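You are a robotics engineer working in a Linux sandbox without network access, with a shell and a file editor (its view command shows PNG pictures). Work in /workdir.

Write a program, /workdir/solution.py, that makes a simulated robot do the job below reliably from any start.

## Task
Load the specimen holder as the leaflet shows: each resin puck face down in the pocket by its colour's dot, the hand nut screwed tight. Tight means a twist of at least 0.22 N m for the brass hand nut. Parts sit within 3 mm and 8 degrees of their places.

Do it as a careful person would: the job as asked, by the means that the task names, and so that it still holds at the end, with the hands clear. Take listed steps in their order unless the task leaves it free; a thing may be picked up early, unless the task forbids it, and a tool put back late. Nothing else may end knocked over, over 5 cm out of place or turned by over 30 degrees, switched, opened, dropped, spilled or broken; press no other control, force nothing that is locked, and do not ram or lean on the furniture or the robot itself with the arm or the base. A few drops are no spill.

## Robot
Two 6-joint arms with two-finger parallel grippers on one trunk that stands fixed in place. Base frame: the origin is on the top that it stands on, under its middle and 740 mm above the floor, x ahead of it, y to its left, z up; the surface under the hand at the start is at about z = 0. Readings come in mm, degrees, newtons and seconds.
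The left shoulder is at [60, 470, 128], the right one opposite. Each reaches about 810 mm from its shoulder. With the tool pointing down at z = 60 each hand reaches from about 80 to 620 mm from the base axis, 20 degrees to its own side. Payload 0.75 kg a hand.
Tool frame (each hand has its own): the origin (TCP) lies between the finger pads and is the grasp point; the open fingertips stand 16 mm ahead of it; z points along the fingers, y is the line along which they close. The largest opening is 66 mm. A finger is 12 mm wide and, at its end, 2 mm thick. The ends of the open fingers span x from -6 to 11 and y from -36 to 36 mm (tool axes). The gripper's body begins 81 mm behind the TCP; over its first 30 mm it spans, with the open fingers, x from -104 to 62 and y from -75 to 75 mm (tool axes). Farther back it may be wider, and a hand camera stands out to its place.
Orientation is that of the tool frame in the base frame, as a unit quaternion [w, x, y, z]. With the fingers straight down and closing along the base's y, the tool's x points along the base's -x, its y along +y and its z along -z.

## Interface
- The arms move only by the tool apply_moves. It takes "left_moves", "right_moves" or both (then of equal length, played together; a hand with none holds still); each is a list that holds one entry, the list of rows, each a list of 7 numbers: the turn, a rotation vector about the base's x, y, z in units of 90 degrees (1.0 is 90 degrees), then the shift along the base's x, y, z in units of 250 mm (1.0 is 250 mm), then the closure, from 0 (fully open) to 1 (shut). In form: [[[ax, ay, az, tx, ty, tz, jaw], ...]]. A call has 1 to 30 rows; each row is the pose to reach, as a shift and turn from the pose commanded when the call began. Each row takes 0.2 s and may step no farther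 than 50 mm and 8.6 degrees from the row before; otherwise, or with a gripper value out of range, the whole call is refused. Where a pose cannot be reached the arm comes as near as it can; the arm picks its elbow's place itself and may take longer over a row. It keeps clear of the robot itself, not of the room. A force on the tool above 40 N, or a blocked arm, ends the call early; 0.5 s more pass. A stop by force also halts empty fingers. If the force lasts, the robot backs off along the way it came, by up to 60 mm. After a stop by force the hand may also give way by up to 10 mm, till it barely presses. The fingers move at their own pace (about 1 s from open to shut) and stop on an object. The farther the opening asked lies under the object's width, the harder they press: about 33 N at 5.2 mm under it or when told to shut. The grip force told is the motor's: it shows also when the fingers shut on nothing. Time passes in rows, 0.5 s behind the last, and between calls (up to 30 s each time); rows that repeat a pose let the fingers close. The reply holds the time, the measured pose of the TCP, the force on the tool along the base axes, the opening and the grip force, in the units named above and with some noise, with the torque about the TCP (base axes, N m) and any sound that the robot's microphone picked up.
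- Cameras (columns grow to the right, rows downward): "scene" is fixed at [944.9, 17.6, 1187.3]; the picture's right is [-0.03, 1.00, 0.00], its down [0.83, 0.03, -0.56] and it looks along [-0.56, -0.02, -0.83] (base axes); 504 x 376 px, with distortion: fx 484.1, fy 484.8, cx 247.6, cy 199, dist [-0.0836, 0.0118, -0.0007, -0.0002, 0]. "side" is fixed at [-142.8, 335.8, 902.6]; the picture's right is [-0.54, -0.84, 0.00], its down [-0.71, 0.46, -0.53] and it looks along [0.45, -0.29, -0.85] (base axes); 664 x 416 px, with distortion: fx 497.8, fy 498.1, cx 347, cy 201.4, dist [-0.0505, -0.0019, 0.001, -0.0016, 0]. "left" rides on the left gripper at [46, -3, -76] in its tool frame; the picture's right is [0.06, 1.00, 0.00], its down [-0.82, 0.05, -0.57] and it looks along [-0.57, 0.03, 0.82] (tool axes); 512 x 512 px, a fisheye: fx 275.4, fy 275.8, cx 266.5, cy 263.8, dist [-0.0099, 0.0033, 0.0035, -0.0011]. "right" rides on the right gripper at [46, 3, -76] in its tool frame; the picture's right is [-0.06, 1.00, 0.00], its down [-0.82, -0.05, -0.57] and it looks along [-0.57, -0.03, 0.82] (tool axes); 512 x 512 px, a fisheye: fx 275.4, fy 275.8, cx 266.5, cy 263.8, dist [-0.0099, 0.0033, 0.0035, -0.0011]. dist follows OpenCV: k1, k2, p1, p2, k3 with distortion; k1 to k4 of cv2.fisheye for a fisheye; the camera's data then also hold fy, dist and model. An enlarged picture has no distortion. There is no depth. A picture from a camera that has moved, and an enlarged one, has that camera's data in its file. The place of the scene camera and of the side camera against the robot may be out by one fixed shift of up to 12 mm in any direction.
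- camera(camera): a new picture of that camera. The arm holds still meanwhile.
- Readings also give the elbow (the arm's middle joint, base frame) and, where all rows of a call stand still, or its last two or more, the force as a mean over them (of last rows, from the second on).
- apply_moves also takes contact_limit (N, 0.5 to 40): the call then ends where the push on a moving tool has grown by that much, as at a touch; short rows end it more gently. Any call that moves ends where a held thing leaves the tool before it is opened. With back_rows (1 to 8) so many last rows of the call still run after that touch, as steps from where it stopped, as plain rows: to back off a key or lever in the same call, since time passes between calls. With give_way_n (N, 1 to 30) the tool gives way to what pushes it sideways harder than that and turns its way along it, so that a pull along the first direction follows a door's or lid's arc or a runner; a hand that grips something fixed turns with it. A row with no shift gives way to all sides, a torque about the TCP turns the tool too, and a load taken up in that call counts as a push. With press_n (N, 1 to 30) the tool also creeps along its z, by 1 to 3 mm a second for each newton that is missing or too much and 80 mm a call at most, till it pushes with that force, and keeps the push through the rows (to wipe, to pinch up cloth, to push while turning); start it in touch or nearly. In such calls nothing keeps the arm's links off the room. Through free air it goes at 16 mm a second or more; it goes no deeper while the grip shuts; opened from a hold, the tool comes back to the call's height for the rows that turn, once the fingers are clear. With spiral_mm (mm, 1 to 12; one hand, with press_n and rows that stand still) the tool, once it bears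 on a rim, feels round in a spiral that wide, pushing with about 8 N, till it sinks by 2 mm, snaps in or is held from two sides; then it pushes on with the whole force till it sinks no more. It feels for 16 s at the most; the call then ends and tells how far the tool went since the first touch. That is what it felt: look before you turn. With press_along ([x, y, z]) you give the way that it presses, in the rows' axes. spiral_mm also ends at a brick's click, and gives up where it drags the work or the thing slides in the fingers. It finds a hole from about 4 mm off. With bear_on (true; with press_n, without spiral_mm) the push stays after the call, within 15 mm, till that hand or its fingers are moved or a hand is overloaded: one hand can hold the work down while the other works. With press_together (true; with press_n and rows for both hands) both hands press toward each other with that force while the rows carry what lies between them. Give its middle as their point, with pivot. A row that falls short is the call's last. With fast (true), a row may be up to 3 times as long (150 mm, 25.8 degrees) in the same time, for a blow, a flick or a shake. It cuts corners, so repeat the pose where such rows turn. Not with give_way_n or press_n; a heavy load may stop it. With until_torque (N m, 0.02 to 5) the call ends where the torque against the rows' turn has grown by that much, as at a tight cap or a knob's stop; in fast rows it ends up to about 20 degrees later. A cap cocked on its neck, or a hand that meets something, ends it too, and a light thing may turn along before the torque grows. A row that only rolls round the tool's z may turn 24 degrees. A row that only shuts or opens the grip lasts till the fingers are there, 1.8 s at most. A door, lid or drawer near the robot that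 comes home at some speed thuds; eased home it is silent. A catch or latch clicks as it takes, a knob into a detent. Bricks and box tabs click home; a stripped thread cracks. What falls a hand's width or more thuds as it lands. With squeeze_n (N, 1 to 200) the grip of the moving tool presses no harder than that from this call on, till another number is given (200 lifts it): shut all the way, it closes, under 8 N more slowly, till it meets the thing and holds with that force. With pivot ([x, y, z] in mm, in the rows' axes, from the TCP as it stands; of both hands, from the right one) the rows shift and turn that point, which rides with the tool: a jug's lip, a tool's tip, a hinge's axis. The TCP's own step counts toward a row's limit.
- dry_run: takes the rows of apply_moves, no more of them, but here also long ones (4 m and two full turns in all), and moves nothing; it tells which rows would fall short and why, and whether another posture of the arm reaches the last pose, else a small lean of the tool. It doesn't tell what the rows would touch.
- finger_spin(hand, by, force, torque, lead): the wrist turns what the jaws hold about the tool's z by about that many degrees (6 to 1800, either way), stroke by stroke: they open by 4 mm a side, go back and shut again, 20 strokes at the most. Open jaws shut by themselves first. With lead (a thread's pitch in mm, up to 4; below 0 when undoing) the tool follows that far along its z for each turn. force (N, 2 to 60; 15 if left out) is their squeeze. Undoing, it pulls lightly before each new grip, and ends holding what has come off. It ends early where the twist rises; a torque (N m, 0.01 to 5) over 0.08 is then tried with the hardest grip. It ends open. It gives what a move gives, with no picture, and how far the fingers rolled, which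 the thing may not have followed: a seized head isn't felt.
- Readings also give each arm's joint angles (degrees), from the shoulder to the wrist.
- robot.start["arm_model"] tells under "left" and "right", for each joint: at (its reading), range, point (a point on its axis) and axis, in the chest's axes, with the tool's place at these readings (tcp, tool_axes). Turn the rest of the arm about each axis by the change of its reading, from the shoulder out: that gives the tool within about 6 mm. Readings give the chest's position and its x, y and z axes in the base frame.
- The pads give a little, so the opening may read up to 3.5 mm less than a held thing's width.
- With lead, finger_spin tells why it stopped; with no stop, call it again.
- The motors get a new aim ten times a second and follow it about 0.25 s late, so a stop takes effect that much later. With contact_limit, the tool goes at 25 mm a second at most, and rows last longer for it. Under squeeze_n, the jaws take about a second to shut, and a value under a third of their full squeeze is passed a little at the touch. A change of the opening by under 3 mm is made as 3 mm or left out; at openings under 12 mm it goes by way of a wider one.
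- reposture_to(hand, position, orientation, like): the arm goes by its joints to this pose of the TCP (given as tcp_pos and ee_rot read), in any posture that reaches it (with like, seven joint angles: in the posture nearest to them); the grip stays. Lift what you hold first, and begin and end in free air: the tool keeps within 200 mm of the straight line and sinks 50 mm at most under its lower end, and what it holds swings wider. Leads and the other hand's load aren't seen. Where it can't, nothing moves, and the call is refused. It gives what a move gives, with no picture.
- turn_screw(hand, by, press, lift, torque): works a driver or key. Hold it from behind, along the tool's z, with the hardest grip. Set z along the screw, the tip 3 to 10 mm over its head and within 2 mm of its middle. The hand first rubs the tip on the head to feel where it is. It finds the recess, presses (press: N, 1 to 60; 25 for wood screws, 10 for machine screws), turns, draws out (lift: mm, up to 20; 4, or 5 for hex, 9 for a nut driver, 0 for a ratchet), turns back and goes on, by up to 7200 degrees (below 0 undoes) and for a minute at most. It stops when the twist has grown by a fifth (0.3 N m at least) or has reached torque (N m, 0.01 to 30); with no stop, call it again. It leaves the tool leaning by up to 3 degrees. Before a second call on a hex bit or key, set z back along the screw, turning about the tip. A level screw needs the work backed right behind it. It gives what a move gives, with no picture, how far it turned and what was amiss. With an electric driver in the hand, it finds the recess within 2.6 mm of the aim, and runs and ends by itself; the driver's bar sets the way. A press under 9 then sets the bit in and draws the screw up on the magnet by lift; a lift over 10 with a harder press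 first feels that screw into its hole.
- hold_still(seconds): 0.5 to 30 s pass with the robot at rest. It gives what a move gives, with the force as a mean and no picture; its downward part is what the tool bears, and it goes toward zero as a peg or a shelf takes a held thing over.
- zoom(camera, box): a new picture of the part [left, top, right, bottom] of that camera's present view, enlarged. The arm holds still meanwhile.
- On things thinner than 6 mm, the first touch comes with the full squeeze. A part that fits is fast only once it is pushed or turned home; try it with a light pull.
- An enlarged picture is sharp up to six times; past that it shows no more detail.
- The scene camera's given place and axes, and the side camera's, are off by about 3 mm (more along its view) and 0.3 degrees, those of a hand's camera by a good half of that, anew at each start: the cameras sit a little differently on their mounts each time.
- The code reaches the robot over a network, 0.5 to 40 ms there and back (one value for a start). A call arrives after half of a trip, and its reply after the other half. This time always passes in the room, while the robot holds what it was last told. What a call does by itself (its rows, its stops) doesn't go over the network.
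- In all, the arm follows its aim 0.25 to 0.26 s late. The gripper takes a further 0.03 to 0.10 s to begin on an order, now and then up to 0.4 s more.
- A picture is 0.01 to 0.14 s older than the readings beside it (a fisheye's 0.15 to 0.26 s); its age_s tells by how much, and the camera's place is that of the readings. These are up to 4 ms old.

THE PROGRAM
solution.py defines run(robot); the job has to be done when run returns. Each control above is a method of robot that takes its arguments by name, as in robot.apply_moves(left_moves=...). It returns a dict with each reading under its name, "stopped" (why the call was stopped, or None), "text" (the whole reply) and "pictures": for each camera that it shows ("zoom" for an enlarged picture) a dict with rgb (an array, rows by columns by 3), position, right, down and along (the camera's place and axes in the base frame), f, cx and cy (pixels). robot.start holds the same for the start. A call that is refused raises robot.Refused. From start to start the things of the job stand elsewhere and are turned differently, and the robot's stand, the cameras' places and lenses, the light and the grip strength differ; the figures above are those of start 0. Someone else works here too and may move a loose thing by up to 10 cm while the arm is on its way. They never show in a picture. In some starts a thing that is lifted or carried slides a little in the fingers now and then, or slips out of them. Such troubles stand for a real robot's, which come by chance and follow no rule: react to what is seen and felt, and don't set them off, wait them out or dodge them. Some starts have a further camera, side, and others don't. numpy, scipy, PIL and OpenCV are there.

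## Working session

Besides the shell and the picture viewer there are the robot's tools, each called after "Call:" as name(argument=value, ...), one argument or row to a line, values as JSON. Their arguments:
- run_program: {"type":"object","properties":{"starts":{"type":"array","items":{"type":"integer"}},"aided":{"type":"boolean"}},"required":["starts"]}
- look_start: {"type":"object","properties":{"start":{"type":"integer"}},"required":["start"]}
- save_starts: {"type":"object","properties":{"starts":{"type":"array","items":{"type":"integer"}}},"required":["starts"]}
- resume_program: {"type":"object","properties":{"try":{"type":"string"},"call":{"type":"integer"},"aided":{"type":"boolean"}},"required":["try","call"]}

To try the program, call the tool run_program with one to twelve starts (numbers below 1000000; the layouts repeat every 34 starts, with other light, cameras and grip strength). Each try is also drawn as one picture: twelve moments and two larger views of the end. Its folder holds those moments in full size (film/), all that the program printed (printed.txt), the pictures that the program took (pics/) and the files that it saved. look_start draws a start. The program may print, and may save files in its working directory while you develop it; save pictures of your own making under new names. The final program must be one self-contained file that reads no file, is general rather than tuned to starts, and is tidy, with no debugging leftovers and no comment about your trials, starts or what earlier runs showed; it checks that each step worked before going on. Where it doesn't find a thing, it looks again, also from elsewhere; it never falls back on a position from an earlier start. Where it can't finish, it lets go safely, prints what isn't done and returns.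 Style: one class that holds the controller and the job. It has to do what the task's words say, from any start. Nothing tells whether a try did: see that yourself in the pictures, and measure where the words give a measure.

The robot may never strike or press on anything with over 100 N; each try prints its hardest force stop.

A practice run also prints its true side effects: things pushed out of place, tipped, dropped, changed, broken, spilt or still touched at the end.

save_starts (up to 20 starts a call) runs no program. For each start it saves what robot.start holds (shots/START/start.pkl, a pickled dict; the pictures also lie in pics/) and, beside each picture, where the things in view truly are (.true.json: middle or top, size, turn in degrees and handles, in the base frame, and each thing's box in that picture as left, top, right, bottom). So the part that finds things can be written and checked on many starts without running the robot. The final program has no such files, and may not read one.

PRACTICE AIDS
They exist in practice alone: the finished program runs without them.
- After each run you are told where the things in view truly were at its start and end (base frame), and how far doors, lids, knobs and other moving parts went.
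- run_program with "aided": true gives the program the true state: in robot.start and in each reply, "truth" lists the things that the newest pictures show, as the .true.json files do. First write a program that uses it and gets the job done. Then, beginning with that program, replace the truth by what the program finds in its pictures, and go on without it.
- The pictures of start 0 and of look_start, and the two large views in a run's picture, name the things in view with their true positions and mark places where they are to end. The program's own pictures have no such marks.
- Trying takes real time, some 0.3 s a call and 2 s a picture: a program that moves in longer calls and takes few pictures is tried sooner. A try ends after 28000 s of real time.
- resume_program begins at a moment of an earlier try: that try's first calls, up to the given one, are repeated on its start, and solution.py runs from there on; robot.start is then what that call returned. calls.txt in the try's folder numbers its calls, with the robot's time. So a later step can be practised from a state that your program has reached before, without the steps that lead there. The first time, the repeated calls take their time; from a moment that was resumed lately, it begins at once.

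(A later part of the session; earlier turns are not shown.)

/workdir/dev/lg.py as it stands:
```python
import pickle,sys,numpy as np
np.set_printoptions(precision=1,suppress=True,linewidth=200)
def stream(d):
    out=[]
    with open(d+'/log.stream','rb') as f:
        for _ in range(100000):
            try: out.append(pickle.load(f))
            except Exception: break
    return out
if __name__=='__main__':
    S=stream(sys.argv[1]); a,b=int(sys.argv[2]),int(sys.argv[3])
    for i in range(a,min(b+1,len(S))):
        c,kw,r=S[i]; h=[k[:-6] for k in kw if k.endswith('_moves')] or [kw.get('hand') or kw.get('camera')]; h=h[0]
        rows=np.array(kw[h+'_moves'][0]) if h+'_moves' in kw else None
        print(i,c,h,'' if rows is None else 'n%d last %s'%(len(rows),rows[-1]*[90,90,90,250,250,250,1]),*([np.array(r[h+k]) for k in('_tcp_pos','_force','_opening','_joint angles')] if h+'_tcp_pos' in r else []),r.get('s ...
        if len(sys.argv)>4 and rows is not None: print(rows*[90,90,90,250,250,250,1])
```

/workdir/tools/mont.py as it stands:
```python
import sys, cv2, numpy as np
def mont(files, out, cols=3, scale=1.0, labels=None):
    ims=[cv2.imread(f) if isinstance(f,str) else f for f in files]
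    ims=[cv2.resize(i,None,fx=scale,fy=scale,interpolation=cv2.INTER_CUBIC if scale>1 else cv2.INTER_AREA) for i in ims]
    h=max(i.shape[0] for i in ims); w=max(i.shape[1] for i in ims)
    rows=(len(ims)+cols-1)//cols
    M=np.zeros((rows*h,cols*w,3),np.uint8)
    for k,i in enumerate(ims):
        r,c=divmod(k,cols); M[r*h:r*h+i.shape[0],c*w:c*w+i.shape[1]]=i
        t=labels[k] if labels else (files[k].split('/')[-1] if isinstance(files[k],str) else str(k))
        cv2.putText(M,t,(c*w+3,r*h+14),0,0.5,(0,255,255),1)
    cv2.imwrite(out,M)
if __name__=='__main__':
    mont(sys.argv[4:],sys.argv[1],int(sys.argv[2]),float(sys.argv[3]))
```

```bash
cd /workdir; grep -n "nut" runs/018_start53/dbg.txt | head -30 | cut -c1-200; echo; grep -n -A70 "SETBACK nut the right" runs/018_start50/dbg.txt | cut -c1-170
```

```text
1:drops {'disc': 5, 'first pin': 5, 'yellow puck': 15, 'blue puck': 5, 'nut': 26}
8:[37 t67 cpu42] find nut n16 m0.80 q0.80 [ 455.6 -353.3   18.4] T53 
274:[876 t1348 cpu175] == work_on nut
275:[882 t1361 cpu176] find nut n3 m0.94 q0.94 [ 0.1 -1.1  0.6] T55 
277:[885 t1372 cpu177] refit nut q0.93 sh1.00 [ 0.5  0.3 -0.1] [-0.   0.1  0. ] T55.2
281:[904 t1395 cpu177] SETBACK nut the right hand stopped: INJECTED drop at [386.  -36.6 130.6]
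283:[937 t1463 cpu186] find nut n14 m0.84 q0.84 [ 386.8 -107.9   24.5] T91 
284:[937 t1463 cpu186] == work_on nut
285:[943 t1483 cpu187] find nut n3 m0.92 q0.92 [0.1 0.1 0.4] T93 
286:[943 t1483 cpu188] SETBACK nut neither hand can get at it
288:[979 t1556 cpu194] == work_on nut
289:[985 t1572 cpu195] find nut n3 m0.91 q0.91 [ 0.1  0.  -0.2] T93 
290:[985 t1572 cpu196] SETBACK nut neither hand can get at it
292:[1017 t1641 cpu202] == work_on nut
293:[1023 t1658 cpu203] find nut n3 m0.92 q0.92 [-0.1 -0.1  0.1] T93 
294:[1023 t1658 cpu205] SETBACK nut neither hand can get at it
296:[1055 t1727 cpu210] == work_on nut
297:[1061 t1744 cpu211] find nut n3 m0.91 q0.91 [ 0.  0. -0.] T93 
298:[1061 t1744 cpu213] SETBACK nut neither hand can get at it
300:[1097 t1818 cpu219] == work_on nut
301:[1103 t1834 cpu220] find nut n3 m0.91 q0.91 [-0.   0.1  0.1] T93 
302:[1103 t1834 cpu222] SETBACK nut neither hand can get at it
304:[1139 t1906 cpu226] == work_on nut
305:[1145 t1922 cpu227] find nut n3 m0.93 q0.93 [-0.1  0.1  0.1] T92 
306:[1145 t1922 cpu228] SETBACK nut neither hand can get at it
308:[1177 t1990 cpu232] == work_on nut
309:[1183 t2006 cpu233] find nut n3 m0.92 q0.92 [ 0.1 -0.2 -0.1] T93 
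310:[1183 t2006 cpu235] SETBACK nut neither hand can get at it
312:[1219 t2080 cpu241] == work_on nut
313:[1225 t2096 cpu242] find nut n3 m0.93 q0.93 [-0.   0.1  0.1] T93 

279:[904 t1418 cpu188] SETBACK nut the right hand stopped: INJECTED drop at [ 380.  -101.4  132.1]
280-[937 t1486 cpu194] track plate True q0.57 sh6.19 [-1.8 -1.1  0.1  0.1  0.2 -0.5]
281-[937 t1486 cpu200] find nut n14 m0.90 q0.90 [ 382.8 -236.5   28.5] T0 
282-[937 t1486 cpu200] == work_on nut
283-[941 t1503 cpu201] find nut n2 m0.98 q0.98 [0.6 0.6 0.2] T0 
284-[941 t1503 cpu201] plan right final cost 0.3 (0.1 0.1) lean 5(+5) 5(+5) open 54.0 54.0
285-[943 t1507 cpu201] refit nut q0.92 sh1.00 [ 0.  -0.   0.2] [ 0. -0. -0.] T0.3
286-[955 t1518 cpu201] lower () {'entry': 15} n11 end 0.8 [-0.7  0.1 -0.8  0.1  0.3  0.1]
287-[956 t1519 cpu201] shut 35.4 21.3
288-[959 t1524 cpu202] held nut q0.95 [-0.  -0.1 -0. ] [ 0.1  0.3 -0. ] T1.2 
289-[959 t1524 cpu202] track plate True q0.91 sh0.54 [ 2.6  0.9 -1.3 -0.  -0.2 -0. ]
290-[966 t1530 cpu202] lower () {} n8 end -0.8 [ 0.5 -0.3  0.8  0.3 -0.3 -0.4]
291-[967 t1530 cpu202] held nut q0.95 [-0.1 -0.3 -0.2] [ 0.  -0.1 -0. ] T0.3 
292-[967 t1530 cpu202] track plate True q0.92 sh0.51 [-0.5 -0.  -1.4  0.   0.  -0. ]
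293-[979 t1539 cpu202] lower (19,) {'guided': True} n13 end 10.0 [ -0.3  -0.3 -10.   -0.4   0.2   0.1]
294-[983 t1544 cpu202] track plate True q0.91 sh0.71 [ 0.5 -0.1  0.5 -0.1 -0.1 -0. ]
295-[983 t1544 cpu202] refit nut q0.87 sh1.00 [-0.   0.1  0.4] [ 0.4 -0.1  0. ] T0.4
296-[983 t1544 cpu202] in place nut 9.4
297-[995 t1559 cpu202] lower () {'entry': 15} n11 end -1.9 [-0.1  0.7  1.9  0.  -0.2 -0. ]
298-[996 t1560 cpu202] shut 34.4 20.6
299-[997 t1567 cpu202] roll J6 134 [332.   -0.4  79.5] Mz 0.06 34.4 
300-[1003 t1574 cpu202] shut 34.4 20.5
301-[1004 t1581 cpu202] roll J6 134 [332.2  -0.7  79.2] Mz 0.05 34.4 
302-[1007 t1587 cpu202] shut 34.4 20.7
303-[1008 t1593 cpu202] roll J6 134 [331.9  -0.8  78.6] Mz 0.05 34.4 
304-[1011 t1599 cpu202] shut 34.4 21.1
305-[1012 t1605 cpu202] roll J6 134 [332.1  -0.8  78.9] Mz 0.07 34.4 
306-[1015 t1611 cpu202] shut 34.4 20.9
307-[1016 t1617 cpu203] roll J6 134 [332.1  -0.9  78.7] Mz 0.07 34.4 
308-[1019 t1623 cpu203] shut 34.6 21.0
309-[1020 t1629 cpu203] roll J6 134 [332.1  -0.5  77.3] Mz 0.03 34.4 
310-[1023 t1635 cpu203] shut 34.6 21.5
311-[1024 t1641 cpu203] roll J6 134 [332.3  -1.6  77.3] Mz 0.02 34.4 
312-[1028 t1648 cpu203] shut 34.4 21.0
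313-[1029 t1654 cpu203] roll J6 134 [331.7  -0.   77.2] Mz 0.11 34.4 
314-[1035 t1662 cpu203] shut 34.4 21.6
315-[1036 t1664 cpu203] roll J6 -104 [334.5  -1.6  77.2] Mz -0.19 34.4 STOP
316-[1037 t1665 cpu203] roll J6 -104 [334.5  -1.6  77.2] Mz 0.28 34.4 
317-[1038 t1666 cpu203] roll J6 -102 [334.7  -1.7  77.2] Mz 0.36 34.4 
318-[1039 t1667 cpu203] roll J6 -99 [335.3  -2.1  77.3] Mz 0.35 34.6 
319-[1040 t1669 cpu203] roll J6 -95 [336.   -2.6  77.5] Mz 0.28 34.6 
320-[1041 t1670 cpu203] roll J6 -91 [337.   -3.6  77.5] Mz 0.13 34.0 
321-[1042 t1671 cpu203] roll J6 -88 [337.5  -4.7  77.4] Mz 0.12 33.4 
322-[1043 t1673 cpu203] roll J6 -85 [337.9  -5.2  77.3] Mz 0.19 33.1 
323-[1044 t1673 cpu203] roll J6 -86 [338.   -5.2  77.3] Mz -0.03 33.0 
324-[1049 t1679 cpu203] shut 34.4 21.0
325-[1050 t1680 cpu203] roll J6 -130 [334.6  -0.5  76.8] Mz -0.13 34.6 STOP
326-[1051 t1681 cpu203] roll J6 -130 [334.6  -0.5  76.7] Mz 0.27 34.4 
327-[1052 t1683 cpu203] roll J6 -127 [335.   -0.5  76.7] Mz 0.34 34.6 
328-[1053 t1684 cpu203] roll J6 -124 [335.3  -0.6  76.8] Mz 0.29 34.6 
329-[1054 t1685 cpu203] roll J6 -121 [335.8  -0.8  77. ] Mz 0.29 34.8 
330-[1055 t1687 cpu203] roll J6 -117 [336.8  -1.3  77. ] Mz 0.17 34.3 
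331-[1056 t1688 cpu203] roll J6 -114 [337.5  -2.   76.9] Mz 0.18 33.8 
332-[1057 t1689 cpu203] roll J6 -111 [338.4  -2.4  76.9] Mz 0.18 33.5 
333-[1058 t1690 cpu203] roll J6 -111 [338.5  -2.3  76.9] Mz -0.12 33.4 
334-[1064 t1696 cpu203] shut 34.4 21.2
335-[1065 t1697 cpu203] roll J6 -127 [334.6  -0.5  76.7] Mz -0.1 34.6 STOP
336-[1066 t1698 cpu203] roll J6 -127 [334.6  -0.5  76.7] Mz 0.32 34.4 
337-[1067 t1700 cpu203] roll J6 -125 [334.9  -0.5  76.7] Mz 0.34 34.6 
338-[1068 t1701 cpu203] roll J6 -122 [335.5  -0.8  76.8] Mz 0.3 34.7 
339-[1069 t1702 cpu203] roll J6 -117 [336.7  -1.3  76.7] Mz 0.01 34.2 
340-[1070 t1704 cpu203] roll J6 -115 [337.2  -1.7  76.7] Mz 0.14 34.0 
341-[1071 t1705 cpu203] roll J6 -111 [338.2  -2.3  76.6] Mz 0.11 33.5 
342-[1072 t1706 cpu203] roll J6 -109 [338.9  -2.8  76.9] Mz 0.23 33.2 
343-[1073 t1707 cpu203] roll J6 -109 [339.   -2.8  76.9] Mz -0.15 33.2 
344-[1078 t1712 cpu203] shut 34.4 20.8
345-[1079 t1713 cpu203] roll J6 -124 [338.9  -0.7  76.7] Mz -0.28 33.7 STOP
346-[1080 t1715 cpu203] roll J6 -124 [338.9  -0.7  76.7] Mz 0.16 33.6 
347-[1081 t1716 cpu203] roll J6 -121 [339.3  -0.9  76.7] Mz 0.22 33.2 
348-[1082 t1717 cpu203] roll J6 -117 [340.2  -1.6  76.6] Mz 0.03 32.6 
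349-[1083 t1719 cpu203] roll J6 -115 [341.   -2.1  76.7] Mz 0.16 32.2 
```

```bash
cd /workdir; for d in runs/017_* runs/018_*; do echo -n "$d F=$(grep shut $d/dbg.txt | tail -1 | awk '{print $6}') : "; grep " roll " $d/dbg.txt | awk '{for(i=1;i<=NF;i++) if($i=="Mz") printf "%s%s ", $(i+1), ($NF=="STOP"?"S":"")}' | cut -c1-200; echo; done; ls runs/018_start53/ov | tail -5
```

```text
runs/017_start0 F=33.1 : 0.07 0.05 0.06 0.07 0.06 0.01 0.05 0.04 -0.29S 0.15 0.43 

runs/017_start1 F=30.8 : 0.04 0.08 0.11 0.03 0.05 0.09 0.08 0.1 -0.21S 0.19 0.37 0.41 

runs/017_start10 F=28.8 : 0.06 0.06 0.06 0.08 0.09 0.06 0.08 0.06 -0.1S 0.35 0.41 

runs/017_start11 F=33.3 : 0.04 0.04 0.03 0.02 0.03 0.08 0.07 0.12 -0.21S 0.21 0.37 0.42 

runs/017_start2 F=32.8 : 0.01 0.01 0.04 0.05 0.02 0.04 0.05 0.13 -0.23S 0.12 0.31 0.37 0.47 

runs/017_start22 F=27.5 : 0.04 0.06 0.07 0.04 0.07 0.05 0.09 0.04 -0.24S 0.13 0.33 0.38 0.46 

runs/017_start29 F=33.3 : 0.07 0.06 0.05 0.06 0.04 0.07 0.07 0.06 -0.31S 0.22 0.36 0.37 0.44 

runs/017_start32 F=22.9 : 
runs/017_start33 F=25.8 : 0.02 0.06 0.04 0.03 0.03 0.03 0.06 0.1 -0.23S 0.18 0.35 0.42 

runs/017_start6 F=31.2 : 0.03 0.04 0.09 0.08 0.09 0.08 0.06 0.11 -0.21S 0.18 0.34 0.38 0.38 0.49 

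runs/017_start7 F=33.1 : 0.03 0.03 0.04 0.01 0.07 0.05 0.06 0.02 -0.25S 0.22 0.38 0.42 

runs/017_start9 F=20.7 : 0.06 0.04 0.06 0.03 0.05 0.04 0.01 0.14 -0.18S 0.31 0.42 

runs/018_start32 F=22.7 : 0.06 0.06 0.07 0.05 0.06 0.04 0.05 0.06 -0.24S 0.15 0.36 0.4 0.42 -0.17 

runs/018_start38 F=32.8 : 0.05 0.04 0.01 0.08 0.09 0.1 0.0 0.1 -0.28S 0.12 0.22 0.17 0.12 0.07 0.23 0.33 -0.2 

runs/018_start39 F=33.2 : 0.08 0.04 0.07 0.04 0.05 0.0 0.08 0.03 -0.33S 0.16 0.33 0.4 0.43 -0.31 

runs/018_start50 F=21.5 : 0.06 0.05 0.05 0.07 0.07 0.03 0.02 0.11 -0.19S 0.28 0.36 0.35 0.28 0.13 0.12 0.19 -0.03 -0.13S 0.27 0.34 0.29 0.29 0.17 0.18 0.18 -0.12 -0.1S 0.32 0.34 0.3 0.01 0.14 0.11 0.23 -0.15 -0.28S 0.16 0.22 0

runs/018_start53 F=33.1 : 
runs/018_start54 F=32.7 : 0.03 0.07 0.06 0.02 0.04 0.06 0.06 0.12 -0.22S 0.2 0.1 0.24 0.32 0.32 0.33 0.36 -0.23 

runs/018_start55 F=32.9 : 0.03 0.04 0.07 0.09 0.03 0.05 0.06 0.2 -0.14S 0.28 0.42 -0.1 

runs/018_start57 F=21.1 : 0.06 0.08 0.07 0.02 0.04 0.05 0.06 0.13 -0.18S 0.28 0.35 0.44 -0.12 

runs/018_start58 F=33.4 : 
runs/018_start59 F=32.8 : 
runs/018_start62 F=33.0 : 0.1 0.02 0.06 0.06 0.07 0.06 0.05 0.05 -0.26S 0.18 0.34 0.39 0.44 -0.24 

runs/018_start64 F=32.9 : 
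1223_nut_exam.jpg
1225_nut_exam.jpg
1263_nut_exam.jpg
1265_nut_exam.jpg
1267_nut_exam.jpg
```

```bash
cd /workdir; grep -h "SETBACK" runs/018_*/dbg.txt | grep -v INJECTED | cut -d']' -f2- | sort | uniq -c | sort -rn | cut -c1-150; grep "held disc\|held plate" -A2 runs/018_*/dbg.txt | grep -v "^--" | cut -c10-190 | head -90; python3 tools/mont.py /tmp/m.png 3 0.9 $(ls runs/018_start53/ov/*nut_exam.jpg | sed -n '4,6p')
```

```text
      9  SETBACK nut neither hand can get at it
      3  SETBACK green puck it is no longer where it was
      2  SETBACK white puck it is no longer where it was
      2  SETBACK black puck it is no longer where it was
      1  SETBACK yellow puck the left hand stopped: stopped in row 8 (left hand): the held thing left the tool; the commanded pose is now the measured
      1  SETBACK yellow puck it is no longer where it was
      1  SETBACK third pin the left hand stopped: stopped in row 7 (left hand): the held thing left the tool; the commanded pose is now the measured o
      1  SETBACK second pin the left hand stopped: stopped in row 8 (left hand): the held thing left the tool; the commanded pose is now the measured 
      1  SETBACK nut it does not get tight
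      1  SETBACK green puck the right hand stopped: stopped in row 8 (right hand): the held thing left the tool; the commanded pose is now the measure
      1  SETBACK green puck it does not go in
start32/dbg.txt:[63 t142 cpu64] held disc q0.77 [-0.4 -2.2  0.5] [0.1 0.3 0.1] T0.9 [-0.3 -0.8 -0.7  0.4  0.9  0.6]
start32/dbg.txt-[63 t142 cpu65] track base True q0.77 sh1.06 [ 0.1 -0.1  0.4 -0.   0.  -0. ]
start32/dbg.txt-[83 t157 cpu65] lower (63,) {'guided': True} n21 end 0.8 [-0.5  0.9 -0.8  0.1  0.2 -0. ]
start32/dbg.txt:[938 t1444 cpu178] held plate q0.80 [-0.4  0.7 -0.3] [-0.1  0.4  0.1] T0.4 [-0.2  0.2 -0.2  0.3 -0.3  0.2]
start32/dbg.txt-[938 t1444 cpu178] track disc True q0.73 sh0.73 [ 0.4 -1.4 -0.3  0.  -0.1 -0.1]
start32/dbg.txt-[956 t1457 cpu178] lower (39,) {'guided': True} n19 end -0.3 [-0.3  0.3  0.3 -0.2  0.2 -0.2]
start38/dbg.txt:[63 t139 cpu54] held disc q0.79 [-0.1  0.4  0.1] [ 0.1 -0.3  0. ] T0.8 [-0.6 -0.4 -0.4  0.6  0.3  0.4]
start38/dbg.txt-[63 t139 cpu54] track base True q0.88 sh0.98 [-0.5  0.3  0.1  0.   0.   0. ]
start38/dbg.txt-[84 t156 cpu54] lower (63,) {'guided': True} n22 end 0.6 [ 0.1  0.3 -0.6  0.2  0.3 -0.3]
start38/dbg.txt:[790 t1230 cpu149] held plate q0.90 [ 0.   1.2 -0.3] [-0.1 -0.1 -0.1] T0.6 [-0.5 -0.  -0.2  0.5 -0.   0.2]
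start38/dbg.txt-[790 t1230 cpu149] track disc True q0.81 sh0.74 [-0.9 -0.1  0.2 -0.   0.1  0.1]
start38/dbg.txt-[807 t1243 cpu149] lower (39,) {'guided': True} n18 end 0.9 [ 0.3 -0.3 -0.9 -0.   0.2  0.3]
start39/dbg.txt:[62 t144 cpu55] held disc q0.81 [-0.3  1.   0.2] [ 0.   0.  -0.4] T1.0 [ 0.3  0.   0.1 -0.3 -0.1 -0.1]
start39/dbg.txt-[62 t144 cpu55] track base True q0.92 sh0.89 [-0.7 -0.3  0.3  0.  -0.1 -0.2]
start39/dbg.txt-[85 t161 cpu56] lower (63,) {'guided': True} n24 end 0.7 [-0.1  0.6 -0.7  0.1  0.   0.1]
start39/dbg.txt:[824 t1372 cpu204] held plate q0.86 [-0.5  0.9 -5.3] [-0. -0.  0.] T0.9 [ 0.1 -0.2  0.  -0.1  0.1  0.3]
start39/dbg.txt-[824 t1372 cpu205] track disc True q0.77 sh0.68 [ 0.1 -0.3  0.2  0.   0.   0.1]
start39/dbg.txt-[839 t1384 cpu205] lower (39,) {'guided': True} n16 end 1.0 [-0.2  0.1 -1.  -0.5  0.2 -0.1]
start50/dbg.txt:[62 t136 cpu58] held disc q0.75 [0.9 6.8 0.1] [ 0.4 -0.1  0.1] T1.0 [-0.5 -0.6 -0.8  0.5  0.1  0.8]
start50/dbg.txt-[62 t136 cpu59] track base True q0.88 sh0.93 [ 0.9 -5.5  0.   0.1 -0.   0.1]
start50/dbg.txt-[84 t153 cpu59] lower (63,) {'guided': True} n23 end 0.1 [-1.2 -0.1 -0.1  0.3 -0.  -0.1]
start50/dbg.txt:[850 t1348 cpu185] held plate q0.83 [-1.  -5.5  1. ] [-0.  -0.4 -0.3] T0.5 [-0.1  0.4 -0.4  0.2 -0.1  0.4]
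start50/dbg.txt-[850 t1348 cpu185] track disc True q0.67 sh0.67 [ 0.2  4.3  2.3  0.  -0.  -0.1]
start50/dbg.txt-[869 t1363 cpu185] lower (39,) {'guided': True} n20 end 0.7 [-0.2  0.4 -0.7 -0.3 -0.1  0.1]
start53/dbg.txt:[125 t280 cpu89] held disc q0.74 [1.1 0.  1.2] [-0.4 -0.4 -0.5] T0.7 [-0.4 -0.7 -0.8  0.3  0.7  0.7]
start53/dbg.txt-[125 t280 cpu89] track base True q0.87 sh0.93 [ 0.2  0.6 -0.5  0.  -0.2 -0.2]
start53/dbg.txt-[149 t298 cpu89] lower (63,) {'guided': True} n25 end 0.3 [ 0.1  0.9 -0.3  0.2 -0.1 -0.2]
start53/dbg.txt:[851 t1321 cpu175] held plate q0.84 [-0.2 -0.1  0.8] [-0.2  0.1  0.4] T0.9 [-0.2  0.2  0.1  0.2 -0.2 -0.1]
start53/dbg.txt-[851 t1321 cpu175] track disc True q0.77 sh0.77 [-0.4  0.6  0.5  0.1  0.2  0.2]
start53/dbg.txt-[870 t1336 cpu175] lower (39,) {'guided': True} n20 end 0.7 [ 0.2  0.4 -0.7 -0.1  0.4  0.1]
start54/dbg.txt:[63 t138 cpu53] held disc q0.77 [-0.6 -0.9  0.8] [ 0.  -0.6 -0.5] T0.5 [ 0.  -1.2 -0.8 -0.   1.2  0.8]
start54/dbg.txt-[63 t138 cpu54] track base True q0.87 sh0.97 [-0.  -0.1 -0.   0.1 -0.1 -0.2]
start54/dbg.txt-[84 t154 cpu54] lower (63,) {'guided': True} n22 end 0.8 [ 0.1 -0.3 -0.8  0.2  0.1  0.3]
start54/dbg.txt:[750 t1182 cpu140] held plate q0.85 [-0.2 -0.4  0.9] [ 0.  -0.2  0.2] T0.6 [-0.  -0.  -0.   0.   0.1 -0. ]
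start54/dbg.txt-[750 t1182 cpu141] track disc True q0.72 sh0.71 [ 0.4 -0.7  0.6 -0.   0.1  0.1]
start54/dbg.txt-[771 t1198 cpu141] lower (39,) {'guided': True} n22 end 1.3 [-0.1 -0.4 -1.4 -0.2  0.1 -0. ]
start55/dbg.txt:[63 t139 cpu57] held disc q0.78 [0.3 0.9 0.8] [-0.2 -0.3 -0.6] T0.6 [-0.  -1.  -1.2  0.   1.   1.2]
start55/dbg.txt-[63 t139 cpu57] track base True q0.87 sh0.98 [ 0.1  0.3  0.4 -0.  -0.1 -0.2]
start55/dbg.txt-[85 t156 cpu57] lower (63,) {'guided': True} n23 end 0.8 [-0.5 -0.4 -0.8  0.2 -0.1  0.1]
start55/dbg.txt:[804 t1310 cpu162] held plate q0.82 [ 0.6 -0.6 -0.7] [0.4 0.6 0.5] T1.2 [ 0.3  0.  -0.1 -0.3 -0.   0.2]
start55/dbg.txt-[804 t1310 cpu162] track disc True q0.78 sh0.74 [ 0.2  0.5 -0.2  0.   0.   0.2]
start55/dbg.txt-[820 t1322 cpu162] lower (39,) {'guided': True} n17 end 0.8 [ 0.2  0.5 -0.8 -0.3  0.1  0.2]
start57/dbg.txt:[64 t138 cpu54] held disc q0.77 [ 0.9 -0.3 -0.4] [-0.1 -0.   0.1] T1.0 [-0.3 -0.8 -1.4  0.2  0.9  1.5]
start57/dbg.txt-[64 t138 cpu54] track base True q0.88 sh0.94 [-0.2  0.  -0.7  0.  -0.1 -0.1]
start57/dbg.txt-[84 t153 cpu54] lower (63,) {'guided': True} n21 end 0.8 [ 0.   0.7 -0.8  0.4  0.1  0. ]
start57/dbg.txt:[747 t1155 cpu138] held plate q0.81 [ 0.2  0.8 -0.7] [ 0.2  0.  -0.1] T0.9 [-0.2 -1.2  0.3  0.2  1.1 -0.3]
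start57/dbg.txt-[747 t1155 cpu139] track disc True q0.70 sh0.77 [-0.6  0.1  0.2 -0.1  0.1  0.1]
start57/dbg.txt-[764 t1168 cpu139] lower (39,) {'guided': True} n18 end 0.3 [-0.6 -0.1 -0.3 -0.7  0.2 -0. ]
start58/dbg.txt:[63 t140 cpu58] held disc q0.81 [ 0.1 -0.   0.2] [-0.2 -0.2 -0.3] T1.2 [-0.  -0.5 -0.4  0.   0.5  0.4]
start58/dbg.txt-[63 t140 cpu58] track base True q0.89 sh0.98 [-1.2  0.5  0.   0.  -0.  -0. ]
start58/dbg.txt-[84 t155 cpu58] lower (63,) {'guided': True} n22 end 0.4 [ 0.2  0.  -0.4  0.4  0.1 -0.1]
start59/dbg.txt:[62 t138 cpu57] held disc q0.73 [-0.7 -1.7  0.9] [ 0.  -0.1  0.3] T1.1 [ 0.3 -0.8 -0.7 -0.3  0.9  0.7]
start59/dbg.txt-[62 t138 cpu58] track base True q0.93 sh0.94 [ 0.6 -0.6  0.7  0.1  0.   0.2]
start59/dbg.txt-[82 t153 cpu58] lower (63,) {'guided': True} n21 end 0.9 [-0.5  0.7 -0.9  0.5  0.2  0.2]
start62/dbg.txt:[64 t145 cpu54] held disc q0.74 [-1.6  0.1  0.5] [-0.7  0.2 -0.5] T0.7 [ 0.2 -1.7 -0.9 -0.1  1.6  0.9]
start62/dbg.txt-[64 t145 cpu54] track base True q0.93 sh0.93 [-0.2  1.1 -0.2 -0.1  0.  -0.1]
start62/dbg.txt-[85 t161 cpu54] lower (63,) {'guided': True} n22 end 0.4 [ 0.3  0.3 -0.4  0.2 -0.   0.2]
start62/dbg.txt:[863 t1339 cpu172] held plate q0.88 [ 0.8 -0.4  0.9] [ 0.2 -0.2  0.5] T0.6 [-0.3 -0.3 -0.   0.2  0.4 -0. ]
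start62/dbg.txt-[863 t1339 cpu172] track disc True q0.76 sh0.75 [ 0.5  0.6  0.4  0.  -0.1  0.2]
start62/dbg.txt-[883 t1354 cpu172] lower (39,) {'guided': True} n21 end 0.1 [-0.2  0.1 -0.1 -0.   0.3  0.2]
start64/dbg.txt:[125 t276 cpu90] held disc q0.74 [ 0.4  2.5 -0. ] [ 0.8  0.1 -0.3] T1.0 [-0.2 -0.9 -0.9  0.2  0.7  1. ]
start64/dbg.txt-[125 t276 cpu90] track base True q0.91 sh1.02 [-0.6 -0.   0.5  0.3  0.2 -0.3]
start64/dbg.txt-[146 t291 cpu90] lower (63,) {'guided': True} n22 end 0.9 [-0.   0.2 -0.9  0.3  0.2  0.1]
```

View /tmp/m.png

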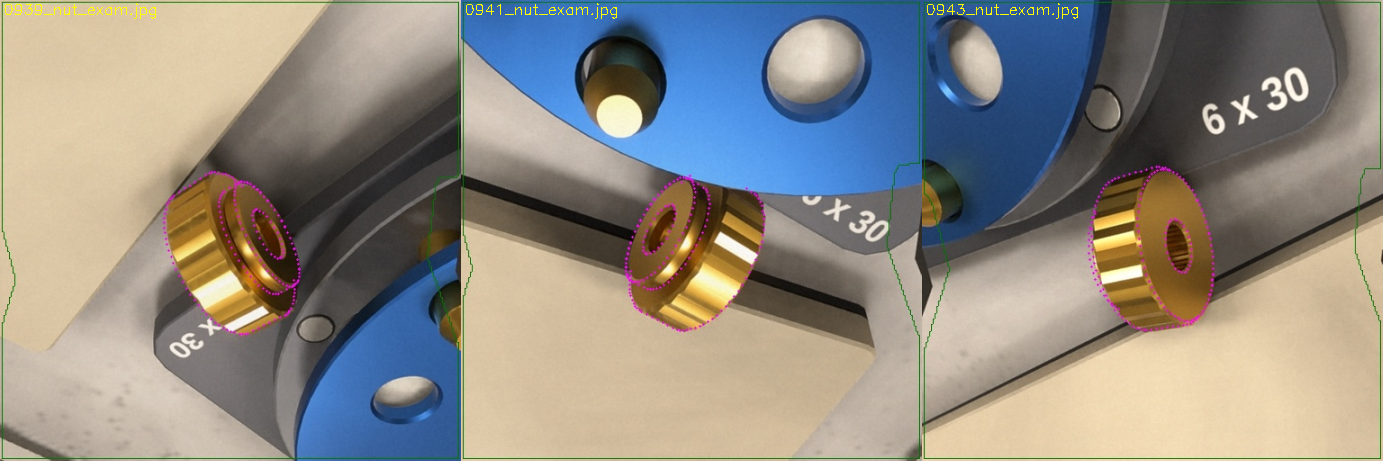

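```bash
cd /workdir; for k in 38 54 39 57; do echo == $k; grep " roll \| shut " runs/018_start$k/dbg.txt | tail -12 | cut -c1-120; done; n=$(grep STOP runs/018_start38/dbg.txt | grep roll | head -1 | sed 's/^\[\([0-9]*\).*/\1/'); python3 dev/lg.py runs/018_start38 $((n-1)) $((n+9)) | cut -c1-420
```

```text
== 38
[955 t1529 cpu164] shut 35.3 33.0
[956 t1536 cpu164] roll J6 134 [303.1 -20.9  75. ] Mz 0.1 35.3 
[959 t1542 cpu164] shut 35.3 32.8
[960 t1544 cpu164] roll J6 -103 [302.1 -19.8  75.8] Mz -0.28 35.3 STOP
[961 t1545 cpu164] roll J6 -103 [302.1 -19.8  75.9] Mz 0.12 35.3 
[962 t1546 cpu164] roll J6 -100 [302.  -19.8  75.8] Mz 0.22 35.3 
[963 t1548 cpu164] roll J6 -97 [301.9 -19.7  75.8] Mz 0.17 35.0 
[964 t1549 cpu164] roll J6 -94 [301.9 -19.7  75.7] Mz 0.12 34.8 
[965 t1550 cpu164] roll J6 -90 [301.6 -19.6  75.8] Mz 0.07 34.3 
[966 t1552 cpu165] roll J6 -88 [301.5 -19.5  75.8] Mz 0.23 34.3 
[967 t1553 cpu165] roll J6 -86 [301.3 -19.2  75.8] Mz 0.33 34.3 
[968 t1554 cpu165] roll J6 -86 [301.3 -19.2  75.8] Mz -0.2 34.3 
== 54
[919 t1462 cpu153] shut 35.3 33.0
[920 t1468 cpu153] roll J6 134 [306.6 -11.   75.5] Mz 0.12 35.3 
[923 t1474 cpu153] shut 35.3 32.7
[924 t1476 cpu153] roll J6 -103 [306.5 -11.5  76. ] Mz -0.22 34.9 STOP
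[925 t1478 cpu153] roll J6 -103 [306.5 -11.5  76. ] Mz 0.2 34.9 
[926 t1479 cpu153] roll J6 -100 [306.9 -11.7  76. ] Mz 0.1 34.6 
[927 t1480 cpu153] roll J6 -97 [306.6 -11.5  76. ] Mz 0.24 34.2 
[928 t1481 cpu153] roll J6 -95 [306.4 -11.4  76. ] Mz 0.32 34.2 
[929 t1483 cpu153] roll J6 -92 [306.4 -11.4  76. ] Mz 0.32 34.2 
[930 t1484 cpu153] roll J6 -89 [306.3 -11.3  76. ] Mz 0.33 34.2 
[931 t1485 cpu153] roll J6 -87 [306.3 -11.2  76. ] Mz 0.36 34.2 
[932 t1486 cpu153] roll J6 -87 [306.3 -11.2  76. ] Mz -0.23 34.2 
== 39
[974 t1629 cpu217] roll J6 135 [346.4   1.1  78.6] Mz 0.0 34.2 
[977 t1635 cpu217] shut 34.2 33.2
[978 t1642 cpu217] roll J6 135 [347.4   0.9  77.9] Mz 0.08 34.2 
[982 t1648 cpu217] shut 34.2 33.0
[983 t1654 cpu217] roll J6 135 [348.1   0.8  77.6] Mz 0.03 34.2 
[986 t1660 cpu217] shut 34.2 33.2
[987 t1664 cpu217] roll J6 -31 [349.2   0.2  78.1] Mz -0.33 34.2 STOP
[988 t1665 cpu217] roll J6 -31 [349.2   0.2  78.1] Mz 0.16 34.2 
[989 t1666 cpu218] roll J6 -30 [349.2   0.2  78.1] Mz 0.33 34.2 
[990 t1668 cpu218] roll J6 -27 [349.2   0.1  78.1] Mz 0.4 34.2 
[991 t1669 cpu218] roll J6 -24 [349.2   0.1  78.1] Mz 0.43 34.2 
[992 t1670 cpu218] roll J6 -24 [349.1   0.1  78.1] Mz -0.31 34.2 
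== 57
[997 t1556 cpu163] shut 34.4 21.0
[998 t1562 cpu163] roll J6 135 [280.6  -7.   80.1] Mz 0.05 34.4 
[1004 t1570 cpu163] shut 34.4 20.5
[1005 t1576 cpu163] roll J6 134 [280.8  -7.4  79.7] Mz 0.06 34.4 
[1009 t1583 cpu163] shut 34.4 21.3
[1010 t1589 cpu163] roll J6 134 [280.8  -8.   77.6] Mz 0.13 34.4 
[1013 t1595 cpu163] shut 34.4 21.1
[1014 t1597 cpu163] roll J6 -107 [281.   -7.9  77.3] Mz -0.18 34.4 STOP
[1015 t1598 cpu163] roll J6 -107 [281.   -7.9  77.3] Mz 0.28 34.4 
[1016 t1599 cpu163] roll J6 -105 [281.   -7.9  77.3] Mz 0.35 34.4 
[1017 t1601 cpu163] roll J6 -102 [281.   -7.9  77.3] Mz 0.44 34.4 
[1018 t1602 cpu163] roll J6 -102 [281.   -7.9  77.3] Mz -0.12 34.4 
959 apply_moves right n3 last [-0.  0.  0.  0.  0.  0.  1.] [304.9 -11.   75.8] [ 0.1  2.  -0.2] 35.3 [  62.8   34.8    0.    67.8   -2.4   75.3 -134.9] 
960 apply_moves right n29 last [  17.1   10.  -269.3    0.     0.     0.     1. ] [304.5 -10.7  75.6] [1.2 3.7 1.7] 35.3 [  62.8   34.8    0.    67.8   -2.4   75.3 -102.8] stopped in row 5 (right hand): the torque grew by the amount asked; the commanded pose is now the measured one
961 apply_moves right n4 last [ 0.2  0.  -3.   0.   0.   0.   1. ] [304.5 -10.7  75.7] [2.5 3.3 1.4] 35.3 [  62.9   34.8    0.    67.8   -2.4   75.3 -102.9] 
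962 apply_moves right n4 last [ 0.2  0.  -3.   0.   0.   0.   1. ] [304.4 -10.7  75.6] [0.7 0.7 0.4] 35.3 [  62.9   34.8    0.    67.8   -2.5   75.3 -100.2] 
963 apply_moves right n4 last [ 0.2  0.  -3.   0.   0.   0.   1. ] [304.3 -10.6  75.6] [1.3 2.7 0.7] 35.0 [ 62.9  34.8   0.   67.8  -2.5  75.2 -97.2] 
964 apply_moves right n4 last [ 0.2  0.  -3.   0.   0.   0.   1. ] [304.3 -10.6  75.5] [ 1.4  2.7 -0.2] 34.8 [ 62.9  34.8   0.   67.8  -2.5  75.2 -93.9] 
965 apply_moves right n4 last [ 0.2  0.  -3.   0.   0.   0.   1. ] [304.  -10.4  75.6] [-3.4 -4.5 -0.4] 34.3 [ 63.   34.8   0.   67.8  -2.7  75.2 -89.8] 
966 apply_moves right n4 last [ 0.2  0.  -3.   0.   0.   0.   1. ] [303.9 -10.3  75.6] [ 1.2  3.3 -0.1] 34.3 [ 63.   34.8   0.   67.8  -2.7  75.2 -88.3] 
967 apply_moves right n4 last [ 0.2  0.  -3.   0.   0.   0.   1. ] [303.7 -10.   75.7] [0.7 3.8 1.3] 34.3 [ 63.1  34.8   0.   67.8  -2.7  75.2 -85.9] 
968 apply_moves right n2 last [-0.2 -0.1  4.1 -0.  -0.  -0.   1. ] [303.7 -10.   75.7] [-2.6 -3.5 -0.3] 34.3 [ 63.1  34.8   0.   67.8  -2.7  75.2 -85.9] 
969 apply_moves right n3 last [ 0.  0. -0.  0.  0.  0.  0.] [303.4 -10.9  75.8] [-1.7 -4.5 -2.1] 66.0 [ 63.1  34.8   0.   67.7  -2.8  75.5 -87.2] 
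```

```bash
cd /workdir; for f in runs/018_*/dbg.txt; do grep -H -B5 -A4 "no longer" $f | cut -c10-170; done | head -110; grep -B22 -A12 "does not go in" runs/018_start64/dbg.txt | cut -c1-170
```

```text
start32/dbg.txt-[546 t850 cpu128] refit yellow puck q0.83 sh0.82 [ 0.1 -0.   0. ] [ 0.1  0.3 -0. ] T0.4
start32/dbg.txt-[546 t850 cpu128] in place yellow puck 0.0
start32/dbg.txt-[546 t850 cpu128] == work_on green puck
start32/dbg.txt-[554 t877 cpu130] find green puck n3 m0.02 q0.06 [-27.   18.4  40.5] T49 face 0.9
start32/dbg.txt-[556 t883 cpu132] find green puck n4 m0.03 q0.17 [ 0.8 27.2 67.8] T92 face 0.3
start32/dbg.txt:[556 t883 cpu132] SETBACK green puck it is no longer where it was
start32/dbg.txt-[592 t955 cpu136] track disc True q0.78 sh5.80 [-0.1  1.1 -0.2 -0.   0.   0.1]
start32/dbg.txt-[592 t955 cpu136] track plate True q0.82 sh8.22 [-0.2 -0.2  0.1 -0.1  0.1  0. ]
start32/dbg.txt-[592 t955 cpu145] find green puck n16 m0.75 q0.75 [127.7 -32.8  15.2] T91 face 0.6
start32/dbg.txt-[592 t955 cpu145] == work_on green puck
start39/dbg.txt-[185 t302 cpu65] in place blue puck 0.0
start39/dbg.txt-[185 t302 cpu65] == work_on white puck
start39/dbg.txt-[191 t318 cpu66] find white puck n2 m0.86 q0.86 [0.6 0.2 1.1] T0 face 0.9
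start39/dbg.txt-[191 t318 cpu67] plan right final cost 2.3 (0.5 0.9) lean 15(+15) 15(+15) open 48.0 37.0
start39/dbg.txt-[193 t324 cpu67] refit white puck q0.07 sh1.00 [0.5 0.4 0.4] [-0.  0.  0.] T0.0
start39/dbg.txt:[193 t324 cpu67] SETBACK white puck it is no longer where it was
start39/dbg.txt-[229 t391 cpu70] track disc True q0.84 sh6.98 [ 0.5  0.6 -0.4  0.1  0.1 -0.6]
start39/dbg.txt-[229 t391 cpu70] track plate True q0.85 sh7.84 [-0.2  0.1 -0.  -0.   0.2 -0. ]
start39/dbg.txt-[229 t391 cpu79] find white puck n16 m0.80 q0.80 [ 278.  -325.1   29.7] T0 face 4.9
start39/dbg.txt-[229 t391 cpu79] == work_on green puck

start39/dbg.txt-[331 t550 cpu87] track plate True q0.85 sh6.74 [0.2 0.1 0.  0.1 0.  0. ]
start39/dbg.txt-[331 t550 cpu101] find black puck n14 m0.43 q0.43 [ 498.9 -200.4   41.6] T92 face 0.1
start39/dbg.txt-[331 t550 cpu101] == work_on black puck
start39/dbg.txt-[338 t588 cpu105] find black puck n3 m0.19 q0.22 [1.5 1.2 0.7] T80 face 0.2
start39/dbg.txt-[340 t595 cpu109] find black puck n4 m0.20 q0.27 [ 5.6  3.6 -6.5] T103 face 0.9
start39/dbg.txt:[340 t595 cpu109] SETBACK black puck it is no longer where it was
start39/dbg.txt-[373 t669 cpu112] track disc True q0.84 sh6.73 [-0.   0.  -0.3  0.1  0.   0. ]
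start39/dbg.txt-[373 t669 cpu113] track plate True q0.85 sh6.58 [ 0.2 -0.1 -0.2 -0.  -0.1 -0. ]
start39/dbg.txt-[373 t669 cpu130] find black puck n14 m0.35 q0.37 [295.9   7.7  25.1] T93 face 0.2
start39/dbg.txt-[373 t669 cpu130] == work_on yellow puck

start39/dbg.txt-[570 t970 cpu166] refit red puck q0.59 sh0.84 [-0.3  0.6  1.5] [-2.1  0.4 -0. ] T2.2
start39/dbg.txt-[570 t970 cpu166] in place red puck 1.5
start39/dbg.txt-[570 t970 cpu166] == work_on black puck
start39/dbg.txt-[577 t990 cpu170] find black puck n3 m0.30 q0.41 [4.7 3.1 4.5] T104 face 0.1
start39/dbg.txt-[579 t1000 cpu175] find black puck n4 m0.27 q0.27 [-0.5  1.6  1. ] T48 face 0.0
start39/dbg.txt:[579 t1000 cpu175] SETBACK black puck it is no longer where it was
start39/dbg.txt-[611 t1069 cpu178] track disc True q0.77 sh6.54 [-0.3  0.6 -0.7  0.1  0.   0.1]
start39/dbg.txt-[611 t1069 cpu178] track plate True q0.87 sh6.71 [-0.5  0.5 -0.6  0.1  0.1 -0.1]
start39/dbg.txt-[611 t1069 cpu191] find black puck n14 m0.69 q0.69 [331.5  97.4  19.4] T44 face 4.0
start39/dbg.txt-[611 t1069 cpu191] == work_on black puck
start55/dbg.txt-[246 t403 cpu78] in place red puck 3.1
start55/dbg.txt-[246 t403 cpu78] == work_on green puck
start55/dbg.txt-[251 t418 cpu80] find green puck n2 m0.23 q0.25 [17.2  5.2 15.9] T5 face 0.8
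start55/dbg.txt-[254 t428 cpu82] find green puck n3 m0.10 q0.20 [20.6  3.7 17.4] T8 face 0.3
start55/dbg.txt-[256 t435 cpu83] find green puck n4 m0.10 q0.20 [20.6  3.7 17.4] T8 face 0.3
start55/dbg.txt:[256 t435 cpu83] SETBACK green puck it is no longer where it was
start55/dbg.txt-[287 t501 cpu86] track disc True q0.79 sh7.08 [-0.4  0.1  0.  -0.   0.   0.1]
start55/dbg.txt-[287 t501 cpu87] track plate True q0.81 sh6.28 [-0.  -0.  -0.   0.1 -0.2 -0. ]
start55/dbg.txt-[287 t501 cpu94] find green puck n14 m0.84 q0.84 [276.1 384.9  11.7] T2 face 4.1
start55/dbg.txt-[287 t501 cpu94] == work_on green puck
start59/dbg.txt-[171 t270 cpu63] in place red puck 2.2
start59/dbg.txt-[171 t270 cpu63] == work_on green puck
start59/dbg.txt-[176 t285 cpu63] find green puck nothing
start59/dbg.txt-[179 t295 cpu66] find green puck n3 m0.04 q0.14 [32.  23.5 32. ] T49 face 0.8
start59/dbg.txt-[181 t301 cpu66] find green puck nothing
start59/dbg.txt:[181 t301 cpu66] SETBACK green puck it is no longer where it was
start59/dbg.txt-[216 t368 cpu69] track disc True q0.80 sh6.97 [-0.3  0.2 -0.8  0.1  0.   0.3]
start59/dbg.txt-[216 t368 cpu70] track plate True q0.81 sh8.12 [ 0.1  0.1 -0.3  0.1 -0.   0.1]
start59/dbg.txt-[216 t368 cpu79] find green puck n16 m0.84 q0.84 [223.4 363.9  12.5] T1 face 4.0
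start59/dbg.txt-[216 t368 cpu79] == work_on green puck
start62/dbg.txt-[199 t290 cpu58] in place yellow puck 0.3
start62/dbg.txt-[199 t290 cpu58] == work_on white puck
start62/dbg.txt-[204 t303 cpu64] find white puck n2 m0.44 q0.44 [5.1 4.7 0.7] T0 face 0.9
start62/dbg.txt-[206 t313 cpu68] find white puck n3 m0.27 q0.32 [4.2 4.7 1.4] T0 face 1.5
start62/dbg.txt-[209 t326 cpu73] find white puck n4 m0.19 q0.20 [-28.2  10.   53.3] T34 face 0.0
start62/dbg.txt:[209 t326 cpu73] SETBACK white puck it is no longer where it was
start62/dbg.txt-[245 t400 cpu77] track disc True q0.83 sh6.67 [-0.9  0.1  0.2  0.   0.1 -0.4]
start62/dbg.txt-[245 t400 cpu77] track plate True q0.83 sh7.76 [ 0.   0.  -0.  -0.1 -0.1 -0. ]
start62/dbg.txt-[245 t400 cpu87] find white puck n16 m0.79 q0.79 [ 327.5 -327.6   29.7] T3 face 5.7
start62/dbg.txt-[245 t400 cpu87] == work_on white puck
start64/dbg.txt-[152 t304 cpu90] in place disc -0.2
start64/dbg.txt-[152 t304 cpu90] == work_on yellow puck
start64/dbg.txt-[156 t311 cpu92] find yellow puck n2 m0.03 q0.11 [34.5 31.5 36.1] T85 face 0.3
start64/dbg.txt-[158 t317 cpu93] find yellow puck n3 m0.02 q0.10 [34.2 31.5 36.6] T84 face 0.3
start64/dbg.txt-[161 t329 cpu96] find yellow puck n4 m0.03 q0.11 [20.  31.9 52.7] T39 face 0.4
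start64/dbg.txt:[161 t329 cpu96] SETBACK yellow puck it is no longer where it was
start64/dbg.txt-[192 t393 cpu99] track disc True q0.80 sh7.96 [-0.5  0.2 -1.2  0.1 -0.  -0.4]
start64/dbg.txt-[192 t393 cpu99] track plate True q0.82 sh6.51 [-0.2 -0.2 -0.   0.1  0.1 -0.1]
start64/dbg.txt-[192 t393 cpu105] find yellow puck n14 m0.79 q0.79 [300.4 166.4  29.8] T3 face 6.0
start64/dbg.txt-[192 t393 cpu105] == work_on yellow puck
[478 t820 cpu133] track plate True q0.80 sh8.24 [-0.2 -0.  -0.3 -0.1 -0.1  0. ]
[478 t820 cpu141] find green puck n16 m0.78 q0.78 [187.2 356.8  11.4] T1 face 3.9
[478 t820 cpu141] == work_on green puck
[482 t838 cpu142] find green puck n2 m0.86 q0.86 [-0.  -0.5  1.5] T0 face 1.1
[482 t838 cpu143] plan left final cost 4.3 (0.4 2.6) lean 20(-20) 20(-20) open 48.0 48.0
[485 t848 cpu144] refit green puck q0.87 sh1.00 [ 0.4 -0.1 -0.4] [-0. -0. -0.] T0.3
[498 t859 cpu144] lower () {'entry': 15} n12 end 0.4 [ 0.4  0.2 -0.4 -0.1  0.4  0. ]
[499 t861 cpu144] shut 28.3 33.0
[503 t871 cpu144] held green puck q0.68 [-0.3  1.1 -0.1] [ 0.2  0.5 -0. ] T0.5 
[503 t871 cpu144] track disc True q0.78 sh0.38 [ 0.5 -0.1  0.6 -0.1 -0.   0. ]
[509 t877 cpu144] lower () {} n6 end -0.8 [-0.1 -0.6  0.8 -0.5 -0.4  0.1]
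[510 t877 cpu144] held green puck q0.74 [-4.8  3.2  2.1] [ -0.4 -17.1  -0.1] T17.8 
[510 t877 cpu144] track disc True q0.75 sh0.22 [ 0.1 -0.3 -0.4  0.   0.  -0.1]
[521 t886 cpu144] lower (10,) {'guided': True} n12 end 3.4 [ 2.1 -1.  -3.4 -0.2 -0.3  0.1]
[535 t897 cpu145] lower () {} n14 end 0.1 [ 0.8 -0.2 -0.1 -0.2 -0.  -0.3]
[536 t897 cpu145] held green puck q0.73 [-0.6  0.1 -0.1] [-0.2 -0.2  0. ] T0.5 
[536 t897 cpu145] track disc True q0.71 sh0.15 [0.2 0.3 0.1 0.  0.  0.1]
[548 t906 cpu145] lower (10,) {'guided': True} n13 end 9.4 [-0.6  0.8 -9.2  0.6  0.6  0.2]
[562 t917 cpu145] lower () {} n14 end 0.9 [ 0.7 -0.  -0.9 -0.   0.1  0.1]
[563 t917 cpu145] held green puck q0.80 [-0.   0.3  0.2] [-0.1 -0.1 -0. ] T0.2 
[563 t917 cpu145] track disc True q0.72 sh0.15 [-0.3  0.2  0.1 -0.   0.   0.4]
[574 t926 cpu145] lower (10,) {'guided': True} n12 end 9.1 [ 0.2  0.8 -9.1  0.5  0.4  0.6]
[575 t927 cpu145] SETBACK green puck it does not go in
[576 t929 cpu145] == work_on green puck
[578 t930 cpu145] held green puck q0.67 [-0.2 -0.   0. ] [ 0.5 -0.8 -0. ] T0.9 
[578 t930 cpu146] track disc True q0.76 sh0.15 [-0.4 -0.3 -3.   0.  -0.  -0.1]
[584 t937 cpu146] lower () {} n6 end 0.6 [-0.2  0.1 -0.6 -0.3  0.  -0.3]
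[585 t937 cpu146] held green puck q0.67 [-1.4  0.4 -0.2] [ 0.4 -1.5  0. ] T1.6 
[585 t937 cpu146] track disc True q0.77 sh0.14 [ 0.4  0.4  2.9 -0.   0.   0.4]
[591 t942 cpu146] lower (10,) {'guided': True} n7 end 12.9 [ -0.2   1.8 -13.    0.2  -0.2   0.3]
[608 t955 cpu146] lower () {} n17 end 1.0 [-1.  -0.5 -1.   0.3  0.3 -0.2]
[609 t955 cpu147] held green puck q0.70 [-2.5  0.3  0.7] [ 2.1 -6.9  0.2] T6.9 
[609 t955 cpu147] track disc True q0.73 sh0.12 [-0.7 -0.4  0.1  0.  -0.  -0.2]
[617 t962 cpu147] lower (10,) {'guided': True} n9 end 12.9 [  0.7   1.4 -12.9   0.   -0.4   0.4]
[630 t972 cpu147] lower () {} n13 end 0.5 [ 0.1 -1.4 -0.5 -0.   0.3 -0.1]
```

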